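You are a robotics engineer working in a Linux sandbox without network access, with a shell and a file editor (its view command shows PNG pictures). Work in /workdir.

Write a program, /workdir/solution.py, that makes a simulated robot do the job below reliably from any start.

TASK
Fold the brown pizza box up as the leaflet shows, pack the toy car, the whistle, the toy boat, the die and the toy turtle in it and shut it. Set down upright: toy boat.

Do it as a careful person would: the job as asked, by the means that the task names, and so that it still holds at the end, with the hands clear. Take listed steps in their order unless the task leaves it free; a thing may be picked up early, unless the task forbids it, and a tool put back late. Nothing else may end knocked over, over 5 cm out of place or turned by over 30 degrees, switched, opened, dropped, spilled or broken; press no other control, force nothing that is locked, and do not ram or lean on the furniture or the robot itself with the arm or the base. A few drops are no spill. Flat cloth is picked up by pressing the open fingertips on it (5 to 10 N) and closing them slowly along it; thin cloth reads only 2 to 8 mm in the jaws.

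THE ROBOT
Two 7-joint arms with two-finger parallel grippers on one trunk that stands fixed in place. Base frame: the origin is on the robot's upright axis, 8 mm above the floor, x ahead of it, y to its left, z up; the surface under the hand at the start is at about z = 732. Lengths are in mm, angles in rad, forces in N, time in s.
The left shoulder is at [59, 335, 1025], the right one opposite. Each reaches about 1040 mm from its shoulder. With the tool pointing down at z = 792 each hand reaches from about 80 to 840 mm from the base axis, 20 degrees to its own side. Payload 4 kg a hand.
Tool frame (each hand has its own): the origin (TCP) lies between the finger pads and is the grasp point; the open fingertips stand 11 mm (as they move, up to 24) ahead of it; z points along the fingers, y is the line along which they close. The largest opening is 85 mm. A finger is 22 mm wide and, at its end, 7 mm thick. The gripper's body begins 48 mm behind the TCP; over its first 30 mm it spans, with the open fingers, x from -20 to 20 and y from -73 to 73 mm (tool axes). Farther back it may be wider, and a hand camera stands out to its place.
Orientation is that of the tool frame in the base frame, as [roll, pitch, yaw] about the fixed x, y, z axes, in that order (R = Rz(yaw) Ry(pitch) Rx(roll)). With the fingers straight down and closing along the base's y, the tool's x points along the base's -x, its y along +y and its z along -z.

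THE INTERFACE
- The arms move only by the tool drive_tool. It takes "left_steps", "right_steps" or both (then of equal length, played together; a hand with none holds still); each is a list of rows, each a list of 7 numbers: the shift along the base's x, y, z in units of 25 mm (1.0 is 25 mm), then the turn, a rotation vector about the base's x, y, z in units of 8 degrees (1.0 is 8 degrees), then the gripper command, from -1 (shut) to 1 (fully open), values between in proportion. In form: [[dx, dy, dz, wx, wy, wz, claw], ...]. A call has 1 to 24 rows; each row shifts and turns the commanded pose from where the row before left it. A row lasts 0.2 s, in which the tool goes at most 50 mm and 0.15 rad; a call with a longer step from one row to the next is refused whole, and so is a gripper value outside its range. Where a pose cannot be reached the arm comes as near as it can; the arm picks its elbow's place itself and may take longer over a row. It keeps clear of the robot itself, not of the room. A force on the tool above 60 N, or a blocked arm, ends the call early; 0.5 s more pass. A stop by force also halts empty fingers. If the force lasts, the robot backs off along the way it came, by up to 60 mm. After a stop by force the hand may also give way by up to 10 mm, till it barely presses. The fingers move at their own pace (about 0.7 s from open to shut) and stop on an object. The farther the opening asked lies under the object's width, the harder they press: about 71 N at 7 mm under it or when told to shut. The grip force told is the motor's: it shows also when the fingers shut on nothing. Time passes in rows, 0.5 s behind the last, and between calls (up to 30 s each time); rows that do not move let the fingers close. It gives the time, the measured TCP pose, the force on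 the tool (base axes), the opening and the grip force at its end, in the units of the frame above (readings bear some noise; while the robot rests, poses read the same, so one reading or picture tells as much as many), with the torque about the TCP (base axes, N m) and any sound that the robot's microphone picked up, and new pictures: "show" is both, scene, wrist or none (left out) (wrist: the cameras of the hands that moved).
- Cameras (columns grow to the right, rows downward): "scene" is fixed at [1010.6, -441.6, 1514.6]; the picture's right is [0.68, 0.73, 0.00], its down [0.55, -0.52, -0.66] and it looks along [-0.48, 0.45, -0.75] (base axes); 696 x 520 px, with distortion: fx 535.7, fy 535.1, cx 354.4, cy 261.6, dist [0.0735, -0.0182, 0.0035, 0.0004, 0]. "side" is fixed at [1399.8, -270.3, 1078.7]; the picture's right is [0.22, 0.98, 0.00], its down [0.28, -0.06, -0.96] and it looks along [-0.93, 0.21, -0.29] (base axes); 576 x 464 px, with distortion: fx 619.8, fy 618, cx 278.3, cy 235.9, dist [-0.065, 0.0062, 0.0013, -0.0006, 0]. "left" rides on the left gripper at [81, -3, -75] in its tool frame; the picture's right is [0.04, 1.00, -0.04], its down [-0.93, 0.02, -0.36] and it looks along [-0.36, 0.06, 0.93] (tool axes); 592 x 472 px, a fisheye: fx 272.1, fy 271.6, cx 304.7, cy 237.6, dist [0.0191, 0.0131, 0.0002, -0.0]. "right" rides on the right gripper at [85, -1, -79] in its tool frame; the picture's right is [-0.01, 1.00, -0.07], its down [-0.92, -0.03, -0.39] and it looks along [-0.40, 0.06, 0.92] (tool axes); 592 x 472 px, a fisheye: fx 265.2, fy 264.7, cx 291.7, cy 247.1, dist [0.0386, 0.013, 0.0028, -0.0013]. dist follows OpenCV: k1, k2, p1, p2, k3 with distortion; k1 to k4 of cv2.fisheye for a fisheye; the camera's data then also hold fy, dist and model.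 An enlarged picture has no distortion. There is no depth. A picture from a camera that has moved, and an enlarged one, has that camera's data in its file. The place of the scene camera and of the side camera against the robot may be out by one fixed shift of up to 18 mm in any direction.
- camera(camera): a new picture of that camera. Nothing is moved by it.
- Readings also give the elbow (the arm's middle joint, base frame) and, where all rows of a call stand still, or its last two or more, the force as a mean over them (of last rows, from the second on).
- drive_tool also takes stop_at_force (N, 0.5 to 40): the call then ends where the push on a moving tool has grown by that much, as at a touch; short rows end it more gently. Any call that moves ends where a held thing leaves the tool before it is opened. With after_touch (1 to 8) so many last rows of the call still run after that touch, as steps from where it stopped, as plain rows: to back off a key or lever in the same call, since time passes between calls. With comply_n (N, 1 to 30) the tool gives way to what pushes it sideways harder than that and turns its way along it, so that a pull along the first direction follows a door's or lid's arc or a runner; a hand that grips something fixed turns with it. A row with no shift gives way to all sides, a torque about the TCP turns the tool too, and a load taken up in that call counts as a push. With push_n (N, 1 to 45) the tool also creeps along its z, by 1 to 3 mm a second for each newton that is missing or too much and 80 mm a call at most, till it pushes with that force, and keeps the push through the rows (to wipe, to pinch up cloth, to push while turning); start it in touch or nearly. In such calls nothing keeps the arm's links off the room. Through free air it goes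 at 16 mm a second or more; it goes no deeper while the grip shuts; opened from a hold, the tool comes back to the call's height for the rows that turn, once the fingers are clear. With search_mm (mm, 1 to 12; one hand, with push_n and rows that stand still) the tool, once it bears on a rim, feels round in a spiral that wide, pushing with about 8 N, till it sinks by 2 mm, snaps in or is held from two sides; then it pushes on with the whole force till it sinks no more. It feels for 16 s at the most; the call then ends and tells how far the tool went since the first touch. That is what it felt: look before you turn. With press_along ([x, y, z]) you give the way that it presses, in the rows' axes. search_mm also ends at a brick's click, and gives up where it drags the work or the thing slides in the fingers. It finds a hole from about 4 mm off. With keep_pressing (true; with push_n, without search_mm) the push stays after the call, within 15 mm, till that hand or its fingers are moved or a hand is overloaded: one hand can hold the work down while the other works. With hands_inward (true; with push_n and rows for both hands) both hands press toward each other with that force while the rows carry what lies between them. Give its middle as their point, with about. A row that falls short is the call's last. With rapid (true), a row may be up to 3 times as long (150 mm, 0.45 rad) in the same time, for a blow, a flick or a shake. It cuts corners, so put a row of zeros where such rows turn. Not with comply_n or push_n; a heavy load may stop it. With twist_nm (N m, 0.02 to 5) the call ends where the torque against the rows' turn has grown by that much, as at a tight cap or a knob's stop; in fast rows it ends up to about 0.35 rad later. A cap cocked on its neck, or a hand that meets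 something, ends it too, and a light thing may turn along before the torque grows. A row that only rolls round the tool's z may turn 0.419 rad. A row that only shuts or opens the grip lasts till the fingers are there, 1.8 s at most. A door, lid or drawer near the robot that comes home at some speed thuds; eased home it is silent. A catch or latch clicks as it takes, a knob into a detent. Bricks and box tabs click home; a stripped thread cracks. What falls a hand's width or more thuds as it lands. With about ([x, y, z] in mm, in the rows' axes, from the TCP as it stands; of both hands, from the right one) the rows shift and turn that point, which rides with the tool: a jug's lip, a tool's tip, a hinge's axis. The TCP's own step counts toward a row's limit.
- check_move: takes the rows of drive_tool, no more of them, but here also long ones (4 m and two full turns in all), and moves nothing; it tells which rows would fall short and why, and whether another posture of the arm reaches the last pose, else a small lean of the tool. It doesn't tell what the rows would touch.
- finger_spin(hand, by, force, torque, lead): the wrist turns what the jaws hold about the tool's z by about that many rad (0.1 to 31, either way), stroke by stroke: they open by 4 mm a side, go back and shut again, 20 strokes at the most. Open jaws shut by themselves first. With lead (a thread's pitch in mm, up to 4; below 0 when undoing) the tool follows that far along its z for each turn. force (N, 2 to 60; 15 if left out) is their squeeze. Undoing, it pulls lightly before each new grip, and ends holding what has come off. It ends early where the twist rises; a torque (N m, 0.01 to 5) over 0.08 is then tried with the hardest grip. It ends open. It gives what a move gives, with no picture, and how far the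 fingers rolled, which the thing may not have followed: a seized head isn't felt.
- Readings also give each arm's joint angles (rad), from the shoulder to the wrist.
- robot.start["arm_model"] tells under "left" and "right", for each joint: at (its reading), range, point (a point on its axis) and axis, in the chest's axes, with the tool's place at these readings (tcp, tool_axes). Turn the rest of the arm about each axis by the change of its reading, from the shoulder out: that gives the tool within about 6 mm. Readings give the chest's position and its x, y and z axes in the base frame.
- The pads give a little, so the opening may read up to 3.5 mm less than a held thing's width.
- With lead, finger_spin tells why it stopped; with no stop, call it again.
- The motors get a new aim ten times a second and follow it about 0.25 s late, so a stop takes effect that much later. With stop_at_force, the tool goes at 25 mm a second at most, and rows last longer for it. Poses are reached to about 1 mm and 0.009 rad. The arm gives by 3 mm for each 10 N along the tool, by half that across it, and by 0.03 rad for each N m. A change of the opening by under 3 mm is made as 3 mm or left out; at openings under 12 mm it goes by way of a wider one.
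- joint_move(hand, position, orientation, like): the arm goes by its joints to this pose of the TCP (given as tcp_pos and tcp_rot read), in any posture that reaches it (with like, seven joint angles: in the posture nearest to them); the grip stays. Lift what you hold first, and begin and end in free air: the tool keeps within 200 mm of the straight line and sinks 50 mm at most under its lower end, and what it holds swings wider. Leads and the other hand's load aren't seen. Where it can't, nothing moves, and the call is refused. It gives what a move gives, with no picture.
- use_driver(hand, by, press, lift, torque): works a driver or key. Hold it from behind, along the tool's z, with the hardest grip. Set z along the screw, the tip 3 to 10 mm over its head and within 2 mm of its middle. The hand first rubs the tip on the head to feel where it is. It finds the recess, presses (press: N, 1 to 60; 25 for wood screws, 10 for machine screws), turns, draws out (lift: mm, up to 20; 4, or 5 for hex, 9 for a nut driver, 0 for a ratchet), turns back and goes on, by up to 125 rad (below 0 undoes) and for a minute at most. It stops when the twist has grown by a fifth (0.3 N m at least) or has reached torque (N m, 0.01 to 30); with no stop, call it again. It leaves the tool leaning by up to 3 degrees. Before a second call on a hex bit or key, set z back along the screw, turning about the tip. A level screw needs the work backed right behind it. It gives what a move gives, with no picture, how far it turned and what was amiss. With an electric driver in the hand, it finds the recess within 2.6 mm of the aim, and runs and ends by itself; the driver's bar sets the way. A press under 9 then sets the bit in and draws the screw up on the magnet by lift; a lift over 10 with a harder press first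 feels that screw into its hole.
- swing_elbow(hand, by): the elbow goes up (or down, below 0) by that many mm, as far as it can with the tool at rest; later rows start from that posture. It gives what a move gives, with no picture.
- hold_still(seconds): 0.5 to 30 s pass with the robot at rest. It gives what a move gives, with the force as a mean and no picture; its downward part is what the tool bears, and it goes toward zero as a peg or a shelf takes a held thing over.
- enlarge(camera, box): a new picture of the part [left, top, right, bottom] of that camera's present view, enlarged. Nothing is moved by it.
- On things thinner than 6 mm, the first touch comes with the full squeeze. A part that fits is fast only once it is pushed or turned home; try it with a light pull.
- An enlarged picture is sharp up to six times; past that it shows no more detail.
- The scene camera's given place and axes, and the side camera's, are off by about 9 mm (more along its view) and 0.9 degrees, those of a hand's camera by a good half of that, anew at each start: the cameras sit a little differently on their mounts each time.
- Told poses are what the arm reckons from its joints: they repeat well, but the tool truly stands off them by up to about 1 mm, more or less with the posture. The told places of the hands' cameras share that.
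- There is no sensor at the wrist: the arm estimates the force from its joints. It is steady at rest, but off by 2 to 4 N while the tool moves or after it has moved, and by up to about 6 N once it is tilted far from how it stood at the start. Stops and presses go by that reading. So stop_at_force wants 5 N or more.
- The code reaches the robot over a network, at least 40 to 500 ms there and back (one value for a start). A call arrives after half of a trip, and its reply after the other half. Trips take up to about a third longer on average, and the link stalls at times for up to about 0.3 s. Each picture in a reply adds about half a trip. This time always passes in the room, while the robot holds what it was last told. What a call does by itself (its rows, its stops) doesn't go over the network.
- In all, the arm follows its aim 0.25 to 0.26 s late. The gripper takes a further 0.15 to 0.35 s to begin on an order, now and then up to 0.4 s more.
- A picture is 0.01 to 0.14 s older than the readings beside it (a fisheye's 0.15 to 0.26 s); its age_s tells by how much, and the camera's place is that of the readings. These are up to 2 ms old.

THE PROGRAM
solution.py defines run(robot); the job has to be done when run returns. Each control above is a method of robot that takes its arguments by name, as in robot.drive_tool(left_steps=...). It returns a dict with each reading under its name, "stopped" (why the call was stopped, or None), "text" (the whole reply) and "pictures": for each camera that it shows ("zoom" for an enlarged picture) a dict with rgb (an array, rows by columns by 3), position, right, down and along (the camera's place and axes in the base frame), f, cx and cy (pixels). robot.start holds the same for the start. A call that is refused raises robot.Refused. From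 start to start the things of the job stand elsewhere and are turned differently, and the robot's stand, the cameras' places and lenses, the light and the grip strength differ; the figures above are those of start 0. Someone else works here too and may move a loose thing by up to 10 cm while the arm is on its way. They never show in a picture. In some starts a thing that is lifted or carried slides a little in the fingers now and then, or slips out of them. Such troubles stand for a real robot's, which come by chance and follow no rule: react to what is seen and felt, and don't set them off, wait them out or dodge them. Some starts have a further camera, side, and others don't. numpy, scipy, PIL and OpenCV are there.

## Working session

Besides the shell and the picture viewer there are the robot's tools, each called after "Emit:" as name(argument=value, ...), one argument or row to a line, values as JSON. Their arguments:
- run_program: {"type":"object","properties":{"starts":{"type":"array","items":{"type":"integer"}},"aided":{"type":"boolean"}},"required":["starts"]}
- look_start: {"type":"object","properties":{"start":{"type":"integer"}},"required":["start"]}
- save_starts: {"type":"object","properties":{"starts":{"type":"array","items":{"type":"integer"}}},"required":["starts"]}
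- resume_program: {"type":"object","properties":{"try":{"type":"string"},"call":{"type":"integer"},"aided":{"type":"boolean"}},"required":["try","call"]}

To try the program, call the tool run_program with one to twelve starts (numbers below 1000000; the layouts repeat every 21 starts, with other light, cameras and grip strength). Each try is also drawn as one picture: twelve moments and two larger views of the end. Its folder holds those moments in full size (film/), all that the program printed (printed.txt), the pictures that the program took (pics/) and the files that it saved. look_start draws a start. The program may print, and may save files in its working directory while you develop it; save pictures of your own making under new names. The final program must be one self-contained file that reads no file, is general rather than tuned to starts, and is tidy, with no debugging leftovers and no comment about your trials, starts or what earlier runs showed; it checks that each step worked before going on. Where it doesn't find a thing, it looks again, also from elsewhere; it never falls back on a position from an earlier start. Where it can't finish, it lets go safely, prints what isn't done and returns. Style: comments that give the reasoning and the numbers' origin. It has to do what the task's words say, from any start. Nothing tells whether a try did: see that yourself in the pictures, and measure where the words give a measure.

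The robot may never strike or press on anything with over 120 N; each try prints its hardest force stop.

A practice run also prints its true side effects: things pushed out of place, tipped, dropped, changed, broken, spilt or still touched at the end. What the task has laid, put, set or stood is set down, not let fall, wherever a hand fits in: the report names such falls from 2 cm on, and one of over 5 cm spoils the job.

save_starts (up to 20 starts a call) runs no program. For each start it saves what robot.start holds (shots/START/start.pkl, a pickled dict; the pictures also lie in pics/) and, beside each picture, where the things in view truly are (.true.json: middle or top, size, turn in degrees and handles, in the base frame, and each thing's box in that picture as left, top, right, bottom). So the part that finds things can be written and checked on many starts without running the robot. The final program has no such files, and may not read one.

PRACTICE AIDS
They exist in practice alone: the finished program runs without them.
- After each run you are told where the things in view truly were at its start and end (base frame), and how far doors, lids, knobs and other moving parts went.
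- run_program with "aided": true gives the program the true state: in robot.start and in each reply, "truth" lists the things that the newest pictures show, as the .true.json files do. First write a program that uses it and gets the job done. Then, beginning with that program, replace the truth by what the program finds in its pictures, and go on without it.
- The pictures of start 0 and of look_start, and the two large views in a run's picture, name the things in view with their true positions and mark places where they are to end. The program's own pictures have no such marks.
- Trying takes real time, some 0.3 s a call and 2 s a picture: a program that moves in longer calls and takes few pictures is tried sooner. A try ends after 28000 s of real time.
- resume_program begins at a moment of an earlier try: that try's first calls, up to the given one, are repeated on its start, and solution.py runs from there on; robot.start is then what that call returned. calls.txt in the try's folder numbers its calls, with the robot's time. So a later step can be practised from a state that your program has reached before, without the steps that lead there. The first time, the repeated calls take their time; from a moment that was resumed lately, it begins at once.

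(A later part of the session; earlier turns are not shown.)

```bash
cd /workdir && cat dev/src/c_arms.py
```

```text
# ---------------------------------------------------------------------------------------
# The arms. A pose is (point between the fingertips, tool axes, opening).

DOWN = np.diag([-1.0, 1, -1])   # the tool's axes with the fingers straight down

# Balls that cover gripper, camera and wrist (tool x, y, z, radius), and balls that cover
# the arm (weights of shoulder, elbow and wrist, radius).
HAND_BALLS = vec((0, 40, -55, 32), (0, -40, -55, 32), (0, 0, -95, 46), (0, 0, -145, 48),
                 (0, 0, -195, 48), (0, 0, -250, 55), (-50, 0, -135, 36), (85, 0, -85, 28),
                 (55, 25, -150, 28), (55, -25, -150, 28))
ARM_BALLS = vec((0, 0, 1, 62), (0, .2, .8, 52), (0, .4, .6, 48), (0, .6, .4, 50),
                (0, .8, .2, 55), (.25, .75, 0, 60), (.5, .5, 0, 55), (0, 1, 0, 72))
RADII = np.r_[HAND_BALLS[:, 3], ARM_BALLS[:, 3]]
WRIST = 309   # from the TCP back to the middle of the wrist

# A route's margin is its least gap in mm, or its least way to a joint's limit in 0.01 rad.
# The arm model is good to about 6 mm; more than 20 is not worth searching for.
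LEAST_MARGIN, GOOD_MARGIN = 4, 20


def tip_ahead(opening):
    """How far the fingertips stand ahead of the TCP: they swing on links 57 mm long."""
    return np.sqrt(57.15 ** 2 - (opening / 2 - 5.3) ** 2) - 32.8


def upright(camera):
    """Tool axes with the fingers down and the camera on the given side."""
    return np.stack([camera, np.cross(camera, Z), -Z], axis=1)


def leaned(axes, way, degrees):
    """These tool axes with the hand's body leaned over that way."""
    return turn(np.cross(Z, way), degrees) @ axes


def coming_from(back, camera):
    """Tool axes with the hand's body that way from the tips, and the camera near that side."""
    x = unit(camera - back * (camera @ back))
    return np.stack([x, np.cross(x, back), -back], axis=1)


def tilt_and_yaw(axes):
    normal = np.cross(axes[:, 2], Z)
    sine = np.linalg.norm(normal)
    tilt = normal / max(sine, 1e-9) * np.arctan2(sine, -axes[2, 2])
    level = Rotation.from_rotvec(-tilt).as_matrix() @ axes @ DOWN
    return tilt, heading(level[:, 0])


def shifted(pose, shift):
    return pose[0] + shift, pose[1], pose[2]


def opened(pose, opening):
    return pose[0], pose[1], opening


def rows_along(start, way, step=40, turn_step=0.14, long_way=False):
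    """Cut a way into rows of (TCP, axes, opening). Tilt and yaw are blended apart, so a hand
    that turns round never leans more than at either end."""
    rows = []
    for (tip0, axes0, gap0), (tip1, axes1, gap1) in zip([start] + way, way):
        (tilt0, yaw0), (tilt1, yaw1) = tilt_and_yaw(axes0), tilt_and_yaw(axes1)
        spin = wrapped(yaw1 - yaw0)
        if long_way and abs(spin) > 1:
            spin -= 360 * np.sign(spin)
        angle = (1.05 * np.hypot(np.linalg.norm(tilt1 - tilt0), np.radians(spin))
                 + 0.3 * np.linalg.norm(np.cross(tilt0, tilt1)))
        count = int(max(1, np.ceil(np.linalg.norm(tip1 - tip0) / step - 1e-6),
                        np.ceil(angle / turn_step)))
        for part in np.arange(1, count + 1) / count:
            axes = (Rotation.from_rotvec(tilt0 + (tilt1 - tilt0) * part).as_matrix()
                    @ turn(Z, yaw0 + spin * part) @ DOWN)
            gap = gap0 + (gap1 - gap0) * part
            rows.append((tip0 + (tip1 - tip0) * part - axes[:, 2] * tip_ahead(gap), axes, gap))
    return rows


def finger_points(opening):
    """Points along the gripper's edges, in the tool frame. The pads are 38 long, 22 wide and
    7.5 thick; behind them the links spread to the gripper's body."""
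    back = np.arange(0, 105, 8)
    wide = np.interp(back, (38, 48), (11, 19))
    outer = opening / 2 + np.interp(back, (32, 48, 72, 100), (7.5, 22, 48 - opening / 4, 63 - opening / 2.6))
    return np.vstack([np.stack([x * wide, y * across, tip_ahead(opening) - back], axis=1)
                      for x in (1, -1) for y in (1, -1)
                      for across in (outer, np.full(len(back), opening / 2))])


class Chain:
    """One arm's joints, to try a route out before the arm goes along it."""

    def __init__(self, model, chest, chest_axes):
        to_base = np.array(chest_axes)
        self.rest, self.limits = np.array(model['at']), np.array(model['range'])
        self.points = model['point'] @ to_base + chest
        self.spins = np.array([unit(axis) for axis in model['axis'] @ to_base])
        self.crosses = [np.cross(np.eye(3), spin) for spin in self.spins]
        self.tcp, self.tool = model['tcp'] @ to_base + chest, (model['tool_axes'] @ to_base).T
        self.shoulder = self.points[1]

    def forward(self, joints):
        """TCP, tool axes, and each joint's point and axis."""
        axes, shift = np.eye(3), np.zeros(3)
        points, spins = np.empty((7, 3)), np.empty((7, 3))
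        for i, (angle, cross) in enumerate(zip(joints - self.rest, self.crosses)):
            points[i], spins[i] = axes @ self.points[i] + shift, axes @ self.spins[i]
            axes = axes + axes @ (np.sin(angle) * cross + (1 - np.cos(angle)) * cross @ cross)
            shift = points[i] - axes @ self.points[i]
        return axes @ self.tcp + shift, axes @ self.tool, points, spins

    def step(self, joints, tcp, tool):
        """The joints after a row, and their margin. The robot moves them as little as it can."""
        for _ in range(3):
            at, axes, points, spins = self.forward(joints)
            jacobian = np.vstack([np.cross(spins, at - points).T / 1000, spins.T])
            miss = np.r_[(tcp - at) / 1000, Rotation.from_matrix(tool @ axes.T).as_rotvec()]
            joints = joints + jacobian.T @ np.linalg.solve(
                jacobian @ jacobian.T + 1e-4 * np.eye(6), miss)
            if np.linalg.norm(miss) < 0.01:
                break
        if np.linalg.norm(miss[:3]) > 0.02:
            return joints, -100
        return joints, 100 * min(min(joints - self.limits[:, 0]), min(self.limits[:, 1] - joints))

    def swing(self, joints, third):
        """Postures, 0.35 rad apart, that swing the elbow round with the tool at rest till the
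        third joint reads so much. None if a limit is in the way."""
        tcp, tool = self.forward(joints)[:2]
        postures = [joints]
        for _ in range(80):
            if abs(joints[2] - third) < 0.03:
                return postures[1:] + ([] if joints is postures[-1] else [joints])
            push = np.clip(2 * (third - joints[2]), -0.3, 0.3)
            joints, margin = self.step(joints + push * np.eye(7)[2], tcp, tool)
            if margin < 3:
                break
            if abs(joints - postures[-1]).max() > 0.35:
                postures.append(joints)
        return None

    def balls(self, joints):
        tcp, tool, points, _ = self.forward(joints)
        return np.vstack([tcp + HAND_BALLS[:, :3] @ tool.T, ARM_BALLS[:, :3] @ points[[1, 3, 5]]])


class Arms:
    """Moves the hands. Rows count from the commanded pose, which lies deeper than the measured
    one while a hand presses, so that pose is kept here."""

    def __init__(self, robot):
        self.robot, self.reading, self.clicks = robot, robot.start, 0
        self.chains = {hand: Chain(robot.start['arm_model'][hand], robot.start['chest position'],
                                   robot.start['chest axes']) for hand in HANDS}
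        self.told = {hand: (*self.measured(hand), min(85, self.opening(hand))) for hand in HANDS}
        self.leaflet = None
        self.left_needs = None   # a y that the right elbow is to stay right of, for the left arm's sake

    def take(self, reply):
        self.reading = reply
        self.clicks += sum(line.count('click') for line in reply['text'].split('\n')
                           if line.startswith('heard'))

    def measured(self, hand):
        return (vec(*self.reading[hand + '_tcp_pos']),
                Rotation.from_euler('xyz', self.reading[hand + '_tcp_rot']).as_matrix())

    def opening(self, hand):
        return self.reading[hand + '_opening']

    def joints(self, hand):
        return vec(*self.reading[hand + '_joint angles'])

    def force(self, hand):
        return vec(*self.reading[hand + '_contact_force'])

    def tip(self, hand):
        tcp, axes = self.measured(hand)
        return tcp + axes[:, 2] * tip_ahead(self.opening(hand))

    def pose(self, hand):
        tcp, axes, opening = self.told[hand]
        return tcp + axes[:, 2] * tip_ahead(opening), axes, opening

    def balls(self, hand):
        return self.chains[hand].balls(self.joints(hand))

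    def wait(self, seconds):
        self.take(self.robot.hold_still(seconds=seconds))

    def steps(self, hand, rows, carrying=False):
        """Rows as drive_tool wants them, none longer than it allows. A hand that carries is told
        to shut, whatever opening its poses have."""
        steps = []
        for tcp, axes, opening in rows:
            was_at, was_turned, _ = self.told[hand]
            shift, spin = tcp - was_at, Rotation.from_matrix(axes @ was_turned.T).as_rotvec()
            shift = shift / max(1, np.linalg.norm(shift) / 49.5)
            spin = spin / max(1, np.linalg.norm(spin) / 0.148)
            steps.append(np.r_[shift / 25, np.degrees(spin) / 8,
                               -1 if carrying else np.clip(opening / 42.5 - 1, -1, 1)].tolist())
            self.told[hand] = (was_at + shift, Rotation.from_rotvec(spin).as_matrix() @ was_turned,
                               opening)
        return steps

    def play(self, hand, rows, carrying=False, **feel):
        """Go through the rows. Returns whether a touch that was asked for ended them."""
        other, press = OTHER[hand], None
        while rows:
            steps = {hand + '_steps': self.steps(hand, rows[:24], carrying)}
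            if press:
                steps[other + '_steps'] = self.steps(other, [press] * len(rows[:24]))
            self.take(self.robot.drive_tool(**steps, **feel))
            why, text = self.reading['stopped'], self.reading['text']
            if 'out of reach' in text or 'leant' in text:
                why = 'it cannot get there'
            if not why:
                rows, press = rows[24:], None
                continue
            # Any stop takes both hands' commanded poses back to where they are.
            press = self.told[other]
            self.told = {h: (*self.measured(h), self.told[h][2]) for h in HANDS}
            if feel and 'force' in why:
                return True
            if carrying or 'left the tool' not in why:
                raise Failed(f'the {hand} hand was stopped: {why}')
            # Card that was only pushed has left the fingers: go on, with the other's press.
            rows = rows[max(1, int(re.search(r'row (\d+)', text).group(1)) - 1):]
        return False

    def follow(self, hand, way, step=40, **how):
        return self.play(hand, rows_along(self.pose(hand), list(way), step), **how)

    def shift(self, hand, shift, step=40, **how):
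        return self.follow(hand, [shifted(self.pose(hand), shift)], step, **how)

    def grip(self, hand, opening):
        """Move the fingers with their tips staying level, and give the opening they get to."""
        self.follow(hand, [opened(self.pose(hand), opening)] * 2)
        return self.opening(hand)

    def hand_margin(self, hand, rows, things, carrying=False):
        """The part of the margin that needs no joints. Arm straight and arm folded, the wrist
        is 735 and 243 from the shoulder. Things on the table are known better than the arm's
        shape, so a gap to them counts 2.5 times. A toy that is carried reaches 26 from the tips."""
        margin = GOOD_MARGIN
        for tcp, axes, opening in rows:
            reach = np.linalg.norm(tcp - WRIST * axes[:, 2] - self.chains[hand].shoulder)
            balls, radii = tcp + HAND_BALLS[:, :3] @ axes.T, HAND_BALLS[:, 3]
            margin = min(margin, 735 - reach, reach - 243, *(self.leaflet.distance(balls) - radii))
            if things:
                fingers = tcp + finger_points(opening) @ axes.T
                margin = min(margin, 2.5 * things.distance(fingers).min(),
                             2.5 * (things.distance(balls) - radii)[2:].min())
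            if carrying:
                margin = min(margin, 2.5 * (things.distance(tcp[None] + 24 * axes[:, 2])[0] - 26))
            if margin < LEAST_MARGIN:
                break
        return margin

    def fits(self, hand, poses, things):
        rows = [(tip - axes[:, 2] * tip_ahead(opening), axes, opening) for tip, axes, opening in poses]
        return self.hand_margin(hand, rows, None) > 15 and self.hand_margin(hand, rows, things) > 7

    def arm_margin(self, hand, joints, rows, floor):
        """The margin of the joints, to the other arm and to the leaflet. The elbow is kept above
        the shoulder, where there is no furniture. Gives up under the floor."""
        chain, others, margin = self.chains[hand], self.balls(OTHER[hand]), GOOD_MARGIN
        for tcp, axes, _ in rows:
            joints, to_limit = chain.step(joints, tcp, axes)
            balls = chain.balls(joints)
            apart = np.linalg.norm(balls[:, None] - others, axis=2) - RADII - RADII[:, None]
            margin = min(margin, to_limit, apart.min(), *(self.leaflet.distance(balls) - RADII),
                         (balls[-1, 2] - chain.shoulder[2] - 25) / 4)
            if margin < floor:
                break
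        # For what comes next, the elbow had better not end up hanging over towards the other
        # arm, nor the forearm twisted far round.
        inwards = unit(np.cross(Z, balls[len(HAND_BALLS)] - chain.shoulder)) * (1 if hand == 'right' else -1)
        hanging, twisted = ((balls[-1] - chain.shoulder) @ inwards - 50) / 40, 6 * (abs(joints[4]) - 1.6)
        if hand == 'right' and self.left_needs is not None:
            hanging = max(hanging, (balls[-1, 1] - self.left_needs) / 3)
        return min(margin, GOOD_MARGIN - max(0, hanging) - max(0, twisted))

    def travels(self, hand, goal, things, carrying):
        """For either way of turning, the best of a straight way to the goal and some that rise at
        their ends, as (rows, margin, cost)."""
        ends = self.pose(hand), goal
        low = min(tip[2] for tip, _, _ in ends)
        for long_way in (False, True):
            found = []
            for rises in ((), (50, 50), (110, 110), (180, 180), (150, 50), (50, 150)):
                way = [shifted(end, Z * max(0, low + rise - end[0][2])) for end, rise in zip(ends, rises)]
                rows = rows_along(ends[0], way + [goal], long_way=long_way)
                margin = self.hand_margin(hand, rows, things, carrying)
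                found.append((rows, margin, 2 * long_way + sum(rises) / 200))
                if margin >= GOOD_MARGIN:
                    break
            yield max(found, key=lambda travel: travel[1] - travel[2])

    def prepare(self, hand, routes, things, touching=True, carrying=False):
        """Choose among routes, each a list of legs, each a list of poses; go to the first pose of
        the best and return its legs. Earlier routes are preferred. The way there keeps clear of
        the things, and so does a route that is not meant to touch them."""
        chain, joints = self.chains[hand], self.joints(hand)
        swings = [[]] + list(filter(None, (chain.swing(joints, j) for j in (0, .4, -.4, .8, -.8))))
        best, best_score, rank = None, -np.inf, -1
        for legs in routes:
            first, *rest = itertools.chain(*legs)
            work = rows_along(first, [first] + rest, 60 if touching else 15, 0.25)
            work_margin = self.hand_margin(hand, work, None if touching else things)
            if work_margin < LEAST_MARGIN:
                continue
            rank += 1
            dislike = 3 * np.sqrt(rank)
            if GOOD_MARGIN - dislike <= best_score:
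                break
            if work_margin - dislike <= best_score:
                continue
            for (rows, travel_margin, cost), (k, swing) in itertools.product(
                    self.travels(hand, first, things, carrying), enumerate(swings)):
                cost += dislike + k / 3
                floor, margin = max(LEAST_MARGIN, best_score + cost), min(work_margin, travel_margin)
                if margin > floor:
                    margin = min(margin, self.arm_margin(hand, ([joints] + swing)[-1], rows + work, floor))
                if margin > floor:
                    best, best_score = (legs, rows, swing), margin - cost
        if not best:
            raise NoWay(f'the {hand} hand has no clear way')
        legs, rows, swing = best
        tcp, axes, _ = self.told[hand]
        for posture in swing:
            self.take(self.robot.joint_move(
                hand=hand, position=tcp.tolist(), like=posture.tolist(),
                orientation=Rotation.from_matrix(axes).as_euler('xyz').tolist()))
        self.play(hand, rows, carrying)
        self.score = best_score, rank, len(rows), len(swing)  #DEV
        return legs
```

```bash
cd /workdir && sed -n 1,480p dev/src/e_job.py
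```

```text
# ---------------------------------------------------------------------------------------
# The job. A step writes its route as a function of what is free to choose (mostly how the
# hand leans), and the arm model picks from the choices.

FINGER = 11   # half a finger's width: its narrow faces lie so far from the tool's axis

# The creases' angles once the front wall is locked.
LOCKED = {'front': 90, 'rim': 83, 'inner': 97} | dict.fromkeys(
    itertools.product(('side', 'front ear', 'back ear'), (1, -1)), 89.5)


class Job:
    def __init__(self, robot):
        self.arms = Arms(robot)
        self.eyes = Eyes(robot, self.arms)
        self.holds = {}   # for a hand that holds something: how, and the pose in which it took hold
        self.place = None   # where the box stands for the work on its lid
        self.pressed_home = False
        self.troubles, self.again = (Failed, robot.Refused), False

    @property
    def box(self):
        return self.eyes.box

    def own_side(self, hand):
        """The sign of the box's x on this hand's side, and the way out there."""
        side = 1 if (self.box.x[1] > 0) == (hand == 'left') else -1
        return side, side * self.box.x

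    def near(self):
        """The way along the box that leads towards the robot."""
        return -self.box.y * np.sign(self.box.y[0])

    def things(self, but=None):
        """What a hand keeps clear of. The table counts as 6 mm lower and the box's base not at
        all, since the fingers have to come near them."""
        table = self.box(0, 0, -56), np.eye(3), vec(2000, 2000, 50)
        toys = [toy.block() for name, toy in self.eyes.toys.items() if name != but]
        return Blocks([table] + self.box.blocks()[1:] + toys)

    def start(self, hand, route, *choices, crowded=False):
        """Go to the start of the best route among all combinations of the choices. Crowded means
        that the left arm will come over the box's middle while this one stays."""
        routes = itertools.starmap(route, itertools.product(*choices))
        self.arms.left_needs = self.box.origin[1] - 180 if crowded else None
        return self.arms.prepare(hand, routes, self.things())

    def approach(self, go, *how, **more):
        """Go to a box that no hand holds, and go anew if it has been moved meanwhile."""
        for _ in range(4):
            was, legs = self.box, go(*how, **more)
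            self.eyes.look()
            if was.shift_to(self.box) < 5:
                return legs
        raise Failed('the box does not stay where it is')

    def hover(self, hand, tip, cameras):
        """Wait at a place with the fingers shut and down, or leaned as far as the reach wants."""
        home = unit((self.arms.chains[hand].shoulder - tip) * (1, 1, 0))
        self.start(hand, lambda lean, camera: [[(tip, leaned(upright(camera), home, lean), 0)]],
                   (0, 12, 24, 36, 48), cameras)

    def stand_aside(self, hand):
        side, out = self.own_side(hand)
        self.hover(hand, self.box(side * 165, 0, 130) + 40 * self.near(), [out])

    def park(self, hand):
        """Leave the table to the other hand. The left one waits above the leaflet's top."""
        if hand == 'left':
            self.hover(hand, vec(400, self.box.origin[1] + 360, self.box.origin[2] + 320), [Y, X])
        else:
            self.hover(hand, vec(450, self.box.origin[1] - 330, self.box.origin[2] + 250), [-Y, X])

    def draw_back(self, hand, opening=None):
        """Open the fingers if asked, then draw them straight back."""
        if opening:
            self.arms.grip(hand, opening)
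        self.arms.shift(hand, -70 * self.arms.pose(hand)[1][:, 2], step=20)

    def let_go(self, hand):
        """End a hold. A press is undone the way it was made, or the pads drag the box along. What
        has been lifted is first set down, as level and as low as it was taken."""
        if hand not in self.holds:
            return
        (how, taken), (tip, axes, opening) = self.holds.pop(hand), self.arms.pose(hand)
        if 'press' in how:
            self.arms.follow(hand, [taken, shifted(taken, 5 * Z)], step=12)
            return self.draw_back(hand)
        if tip[2] > taken[0][2] + 3 and self.arms.opening(hand) > 1:
            level = turn(Z, tilt_and_yaw(axes)[1] - tilt_and_yaw(taken[1])[1]) @ taken[1]
            self.arms.follow(hand, [(vec(*tip[:2], taken[0][2]), level, opening)], 5, carrying=True, stop_at_force=12)
        self.draw_back(hand, self.arms.opening(hand) + 12)

    def pinch(self, hand, thinnest, thickest, what):
        """Shut the fingers and see that something of the right thickness is between them."""
        if not thinnest < self.arms.grip(hand, 0) < thickest:
            raise Failed(f'the {hand} hand did not get hold of {what}')

    def clear_hands(self):
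        """Get both hands out of whatever they were at, the one that holds the box last."""
        arms = self.arms
        if not arms.leaflet:
            return
        for hand in sorted(HANDS, key=lambda either: either in self.holds):
            if hand in self.holds:
                self.let_go(hand)
            elif self.things().distance(arms.tip(hand)[None])[0] < 45:
                pinching = arms.opening(hand) > arms.pose(hand)[2] + 1
                self.draw_back(hand, min(85, arms.opening(hand) + 16) if pinching else None)
        for hand in sorted(HANDS, key=lambda either: -arms.tip(either)[2]):
            self.park(hand)

    def repeat(self, done, step, *how):
        """Do a step till it is seen to be done. After a miss the hands get out of the way, which
        also gives a second look from elsewhere before the step is tried again."""
        for self.again in [False] + 4 * [True]:
            try:
                if self.again:
                    self.clear_hands()
                    if done():
                        return
                step(*how)
                if done():
                    return
                raise Failed('it did not come out right')
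            except self.troubles as trouble:
                why = str(trouble)
                log('RETRY', step.__name__, how, why, trace(trouble))  #DEV
        raise Failed(why)

    def fold(self, name, usual, least, step, *how):
        """Repeat a step till a crease, left alone, rests at the least angle or more. After two
        looks and a second go, the 5 degrees by which the measure may be off are let pass."""
        limits = itertools.chain([least, least], itertools.repeat(least - 5))

        def done():
            self.eyes.look({name: usual})
            return self.box.folds[name] >= next(limits)

        self.repeat(done, step, *how)

    # --- Finding the work ---------------------------------------------------------------

    def survey(self):
        """Find blank, leaflet and toys, and learn how the cameras sit on their mounts: a hand
        turned half round sees the blank off by as much the other way."""
        arms, eyes = self.arms, self.eyes
        if self.again and not arms.leaflet:
            arms.shift('right', vec(0, -60, 40))
        eyes.first_look()
        arms.leaflet = Blocks([eyes.leaflet])
        for hand in HANDS:
            arms.shift(hand, Z * max(0, self.box.origin[2] + 320 - arms.tip(hand)[2]))
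        self.park('left')
        eyes.keep_view('scene')
        side, out = self.own_side('right')
        for way in (-1, 1):
            self.hover('right', self.box(-way * side * 55, 20, 190) + way * 40 * self.near(), [way * out])
            eyes.keep_view('right')
        eyes.calibrate()
        self.hover('right', self.box(0, 0, 26), [out])
        if not arms.shift('right', -44 * Z, 4, stop_at_force=6):
            raise Failed('the table is not where the pictures show it')
        table = arms.tip('right')[2] - CARD
        self.draw_back('right')
        self.stand_aside('right')
        arms.leaflet = Blocks([eyes.leaflet])
        self.hover('left', self.box(-side * 50, 0, 190) + 50 * self.near(), [-out])
        eyes.keep_view('left')
        eyes.calibrate(table)
        arms.leaflet = Blocks([eyes.leaflet])

    def look_down(self, x=0):
        self.park('left')
        self.hover('right', self.box.origin + (x, 45, 230), [-Y, X])

    def find_toys(self, names):
        """Look for toys; for those that do not show, also from above the box and beyond its ends."""
        missing = self.eyes.find_toys(names)
        for x in (0, 150, -150) if missing else ():
            self.look_down(x)
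            missing = self.eyes.find_toys(missing)
            if not missing:
                break
        if missing:
            self.eyes.toys.pop(missing[0], None)
            raise Failed(f'the {missing[0]} is not to be seen')

    def find_work(self):
        self.repeat(lambda: self.eyes.calibrated, self.survey)
        if len(self.eyes.toys) < len(TOYS):
            self.find_toys([name for name in TOYS if name not in self.eyes.toys])

    # --- Sides and ears -----------------------------------------------------------------

    def press_base(self, hand, how):
        """Pin the base to the table with the shut fingers, leaning out of the other hand's way.

        The arm is a spring of about 1.7 N/mm, so the depth asked for sets the force: 28 N near
        the middle against the push on a side's edge, 16 N farther out for the ears. Pressed down,
        the arm also pushes away from the robot, by a quarter of that.
        """
        if self.holds.get(hand, [None])[0] == how:
            return
        for either in HANDS:
            self.let_go(either)
        self.stand_aside(OTHER[hand])
        x, depth = {'firm press': (15, 16), 'light press': (45, 8)}[how]

        def route(lean):
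            box, (side, out) = self.box, self.own_side(hand)
            axes = leaned(leaned(upright(out), out, 25), self.near(), lean)
            return [[(box(side * x, 0, z), axes, 0) for z in (70, 12)],
                    [(box(side * x, 0, 6 - depth) - X * depth / 4, axes, 0)]]

        down, press = self.approach(self.start, hand, route, (0, 10, 20))
        self.arms.follow(hand, down[1:])
        self.holds[hand] = how, shifted(down[1], -5 * Z)
        self.arms.follow(hand, [shifted(down[1], -5 * Z)] + press, step=6)
        if self.arms.force(hand)[2] < depth / 2:
            raise Failed(f'the {hand} hand does not bear on the base')
        was = self.box
        self.eyes.look()
        if was.shift_to(self.box) > 20:
            raise Failed('the box has moved')

    def hold_side(self, hand, y, then):
        """Take hold of a standing side, with the camera away from the front wall. The function
        then makes the box's further way from the pose of that hold; this way is returned."""
        for either in HANDS:
            self.let_go(either)
        self.stand_aside(OTHER[hand])

        def route(lean):
            box, (side, _) = self.box, self.own_side(hand)
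            grip = box(side * HALF, y, 14), leaned(upright(box.y), box.y, lean), 36
            return [[shifted(grip, 56 * Z + 2 * side * box.x)], [grip], then(grip)]

        leans = (10, 18, 0, -8) if self.box.y[0] < 0 else (0, -8, -16)
        _, down, way = self.approach(self.start, hand, route, leans)
        self.arms.follow(hand, down, step=15)
        self.pinch(hand, 1, 6, 'the side')
        self.holds[hand] = 'side', down[0]
        return way

    def carried(self, pose, origin, yaw, pitch=0, pivot=0):
        """The pose of a hand that holds the box, once it has taken the box to that place and
        raised the lid's end by the pitch, about the line y = pivot."""
        goal = Box(origin, yaw)
        tip, axes = goal(*self.box.local(pose[0])), goal.axes @ self.box.axes.T @ pose[1]
        tilt, middle = turn(goal.x, pitch), goal(0, pivot, 0)
        return middle + tilt @ (tip - middle), tilt @ axes, 0

    def places_beside(self, hand, box):
        """Where along a flat side the upright hand reaches, with no toy under its fingers."""
        side, _ = self.own_side(hand)
        toys = Blocks([self.eyes.leaflet] + [toy.block() for toy in self.eyes.toys.values()])
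        places = []
        for y in (0, 20, -20, 40, -40):
            fingers = np.array([box(side * (SIDE_EDGE + x), y + along, 5)
                                for x in (5, 16, 27, 34) for along in (-28, -14, 0, 14, 28)])
            wrist = box(side * (SIDE_EDGE + 5), y, 333)
            if toys.distance(fingers).min() > 5 and np.linalg.norm(
                    wrist - self.arms.chains[hand].shoulder) < 715:
                places.append(y)
        return places

    def make_room(self):
        """Slide the blank by its right side, if a toy lies too close to the left one or the far
        ears are a long reach. It goes no farther right than where that side lay, and so stays on
        the table."""
        box = self.box
        toys = np.array([toy.foot for toy in self.eyes.toys.values()])
        room = np.minimum(32, Blocks(box.blocks()).distance(toys) - 1)

        # Where the wrists will be for the ears and the front wall, and how far they reach with ease.
        wrists = [('left', 110, 110, 345, 760), ('left', 110, -110, 345, 760), ('right', 110, 110, 345, 700),
                  ('right', 110, -110, 345, 700), ('right', 335, -85, 250, 715)]

        def slid(move, part=1):
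            return Box(box.origin + move * (part, part, 0), box.yaw + move[2] * part, box.folds)

        def cost(move):
            reaches = [np.linalg.norm(slid(move)(self.own_side(hand)[0] * x, y, z) - self.arms.chains[hand].shoulder)
                       - easy for hand, x, y, z, easy in wrists]
            return 3 * np.maximum(0, reaches).sum() + np.linalg.norm(move * (1, 2, 2)) + 30 * move.any()

        moves = itertools.product(range(-100, 26, 25), (0, -12, -24, -36), range(-32, 33, 8))
        for move in sorted(map(np.array, moves), key=cost):
            way = [slid(move, part) for part in (0.2, 0.4, 0.6, 0.8, 1)]
            if all(self.places_beside('left', there) for there in way[-2:]) and all(
                    (Blocks(there.blocks()).distance(toys) > room).all() for there in way):
                break
        else:
            raise Failed('there is no room beside the left side')
        log('   plan room', move, 'score 20 cpu 0')  #DEV
        if move.any():
            slide = self.hold_side('right', 0, lambda grip: [self.carried(grip, at.origin, at.yaw) for at in way])
            self.arms.follow('right', slide, step=12, carrying=True)
            self.eyes.box = way[-1]
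            self.let_go('right')

    def fold_side(self, hand, top):
        """Raise a flat side from the table and bend it over to the top angle.

        No finger fits under card that lies flat. So the narrow faces of both open fingers are
        pressed on its cut edge, 13 mm deep (about 20 N), and one of them rises with the edge by
        friction. 7 mm up, the other one slips under it, and from there on nothing can slide off.
        """
        self.eyes.find_toys(TOYS)
        if hand == 'left':
            self.make_room()
        self.press_base(OTHER[hand], 'firm press')
        box, (side, out), gap = self.box, self.own_side(hand), 40
        top += 6 * (box.folds['side', side] > 60)   # it has sprung back too far once

        def route(y):
            def on_edge(x_first, z_first, x_second, z_second):
                apart = (x_first - x_second) * out + (z_first - z_second) * Z
                across = unit(apart + np.sqrt((gap + 4) ** 2 - apart @ apart) * upright(out)[:, 1])
                camera = unit(np.cross(Z, across))
                middle = box(side * (SIDE_EDGE + (x_first + x_second) / 2), y, (z_first + z_second) / 2)
                return middle + FINGER * camera, np.stack([camera, across, np.cross(camera, across)], 1), gap

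            def on_face(fold, opening=gap):
                c, s = cos_sin(fold)
                axes = leaned(upright(out), out, np.clip((fold - 60) / 3, 0, 20))
                touch = box(side * (HALF + 28 * c + 1.5 * s), y, 1.5 + 28 * s - 1.5 * c)
                return touch + FINGER * axes[:, 0], axes, opening

            back = [on_face(fold, gap + 6) for fold in (top, 120, 90)]
            return [[on_edge(7, 55, 11, 55), on_edge(7, 8, 11, 8)],
                    [on_edge(7, -2, 11, -2), on_edge(-13, -2, -7, -2)],
                    [on_edge(-13, 7, -7, 0), on_edge(-13, 7, -13, 0), on_edge(-7, 7, -13, 0)],
                    [on_edge(-9, 13, -15, 13), on_edge(-19, 18, -19, 18)],
                    [on_face(fold) for fold in np.linspace(75, top, 8)],
                    back + [shifted(back[-1], 25 * out + z * Z) for z in (12, 45)]]

        down, press, pry, under, over, away = self.start(hand, route, self.places_beside(hand, box))
        for way, step in ((down[1:], 40), (press, 4), (pry, 2), (under, 3), (over, 6)):
            self.arms.follow(hand, way, step)
        self.arms.wait(10)   # a crease that is held bent springs back some 12 degrees less
        self.arms.follow(hand, away, step=15)

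    def fold_ear(self, hand, end, top):
        """Sweep an ear round its crease with the shut fingers, 36 mm out from it."""
        self.press_base(OTHER[hand], 'light press')
        box, (side, out) = self.box, self.own_side(hand)
        name = ('back ear' if end > 0 else 'front ear'), side
        top += 6 * (box.folds[name] > 60)
        up, inward = towards(out, Z, 82), towards(Z, -out, 82)

        def route(camera, lean):
            axes = leaned(leaned(upright(towards(out, self.near(), camera)), out, 10), unit(self.near() + out), lean)

            def on_ear(fold):
                along, face = towards(end * box.y, inward, fold), towards(-inward, end * box.y, fold)
                finger = abs(face @ axes[:, :2]) @ (FINGER, 7.5) + max(0, 25 * face @ axes[:, 2])
                return box(side * HALF, end * EAR, 1.5) + 14 * up + 36 * along + (1.5 + finger) * face, axes, 0

            first = on_ear(min(-30, box.folds[name] - 14))
            return [[shifted(first, 55 * up)],
                    [first] + [on_ear(fold) for fold in np.linspace(0, top, 12)],
                    [on_ear(fold) for fold in (130, 105, 80, 55)] + [shifted(on_ear(55), 55 * up)]]

        _, sweep, away = self.start(hand, route, (0, -55), (0, 8, 16, 24))
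        self.arms.follow(hand, sweep, step=20)
        self.arms.wait(3 if end > 0 else 1)
        self.arms.follow(hand, away, step=30)

    def square_side(self, hand):
        """Folding its ears pulls a side open by some degrees; a push to square takes that back."""
        self.press_base(OTHER[hand], 'light press')
        box, (side, out) = self.box, self.own_side(hand)

        def route(lean):
            axes = leaned(upright(out), self.near(), lean)
            return [[(box(side * x, -50, z), axes, 0)
                     for x, z in ((115, 70), (115, 25), (92, 25), (115, 25), (115, 70))]]

        way, = self.start(hand, route, (0, 10, 20))
        self.arms.follow(hand, way[1:], step=20)

    def fold_sides(self):
        for hand, top in (('right', 161), ('left', 157)):
            self.fold(('side', self.own_side(hand)[0]), 85, 78, self.fold_side, hand, top)

    def fold_ears(self):
        """A back ear under some 80 degrees would prop the back wall open."""
        for hand in HANDS:
            side, _ = self.own_side(hand)
            self.box.folds['side', side] -= 5
            self.fold(('back ear', side), 89, 80, self.fold_ear, hand, 1, 160)
            self.fold(('front ear', side), 83, 72, self.fold_ear, hand, -1, 155)
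        self.fold(('side', side), 86, 80, self.square_side, 'right')

    # --- The front wall -----------------------------------------------------------------

    def roll_front(self):
        """Raise the front wall, roll the inner wall over the ears and press its tabs home.

        The left hand holds its side and tips the blank up on the lid's end, so that the right
        fingers, leaned to make a ramp, get under the front panel. They push it upright and its
        upper half over; then they open astride the wall and pinch the two layers together. The
        pinch is low, as the tabs jam on the base if the inner wall is pushed near its top.
        """
        arms, hand = self.arms, 'right'
        if self.again:
            self.square_side(hand)
        tipped = self.hold_side('left', 30, lambda grip: [
            self.carried(grip, self.box.origin, self.box.yaw, -pitch, 308) for pitch in np.arange(0, 8, 1.5)])
        self.eyes.look({('side', self.own_side('left')[0]): 90})
        box, (side, out) = self.box, self.own_side(hand)

        def on_inner(fold, reach=26):
            """y and z of a point on the inner wall's face. Three quarters of its fold are at
            the rim's first crease, till that is square."""
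            (rim_c, rim_s), (c, s) = cos_sin(min(90, 0.75 * fold)), cos_sin(fold)
            return vec(-HALF + RIM * rim_s + reach * s - 1.5 * c, 1.5 + WALL + RIM * rim_c + reach * c + 1.5 * s)

        def finger_at(y, z, opening=0, lean=0):
            """The pose with the inner finger's tip there."""
            c, s = cos_sin(lean)
            return (box(side * 44, y - c * opening / 2, z + s * opening / 2),
                    leaned(leaned(upright(out), out, 7), box.y, lean), opening)

        rolling = [on_inner(fold, np.interp(fold, (105, 150), (26, 31))) for fold in range(105, 151, 5)]
        together = ([finger_at(y, z, y + 83.5, -6 * (i < 2)) for i, (y, z) in enumerate(rolling)]
                    + [finger_at(opening - 83, 8, opening) for opening in (28, 24, 20, 16, 12)])

        def from_flat(skew):
            way = towards(out, self.near(), skew)
            lean = 6 * (skew > 20 and self.near() @ box.y > 0)

            def ramp(x, y, z):
                return box(side * x, y, z) - self.near() * 20 * cos_sin(skew)[1], leaned(upright(way), way, 45), 0

            lifting = [ramp(66, -HALF - 9 - 75 * c, max(12, 72 * s - 25.5))
                       for c, s in map(cos_sin, range(38, 87, 8))]
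            return [[ramp(115, -155, 70), ramp(105, -155, 12)],
                    [ramp(66, -155, 12)],
                    lifting + [ramp(66, -98, 74), finger_at(*on_inner(0) - (11, 2), 0, lean)],
                    [finger_at(*on_inner(fold) - (7.5, 2), 0, lean) for fold in (20, 40, 60)]
                    + [finger_at(*on_inner(80), 0, 6)]
                    + [finger_at(*on_inner(100), opening, 12) for opening in range(0, 45, 4)]
                    + [finger_at(*on_inner(100), 44, tilt) for tilt in (6, 0, -6)],
                    together]

        def from_half_rolled():
            """A wall that has sprung back is pushed upright by the outer finger."""
            return [[finger_at(-35, z, 85, -12) for z in (95, 42)],
                    [finger_at(opening - 84, 49, opening, -12) for opening in range(84, 35, -8)], together]

        if box.folds['inner']:
            down, over, _ = self.start(hand, from_half_rolled)
            arms.follow(hand, down[1:], step=15)
        else:
            down, under, up, over, _ = self.start(hand, from_flat, (0, 15, -15, 24, -25))
            arms.follow(hand, down[1:])
            arms.follow('left', tipped[1:], carrying=True)
            arms.follow(hand, under, step=10)
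            arms.follow('left', tipped[-2::-1], carrying=True)
            arms.follow(hand, up, step=10)
            self.eyes.look({'front': 88})
            if self.box.folds['front'] < 60:
                raise Failed('the front wall has not come up')
        arms.clicks = 0
        self.box.folds.update(rim=30, inner=72)
        arms.follow(hand, over, step=5)
        arms.follow(hand, together, step=4)
        arms.follow(hand, [finger_at(FRONT, 8)])
        self.pinch(hand, 7, 12, 'both layers of the front wall')
        self.draw_back(hand, 30)
        arms.follow(hand, [finger_at(FRONT, 78), finger_at(FRONT, 52)])
        for depth in (10, 16, 22):   # 17 to 37 N on the wall's top
            if arms.clicks < 2:
                arms.follow(hand, [finger_at(FRONT, 45 - depth)], step=4)
        arms.follow(hand, [finger_at(FRONT, 95)], step=12)
        self.let_go('left')
```

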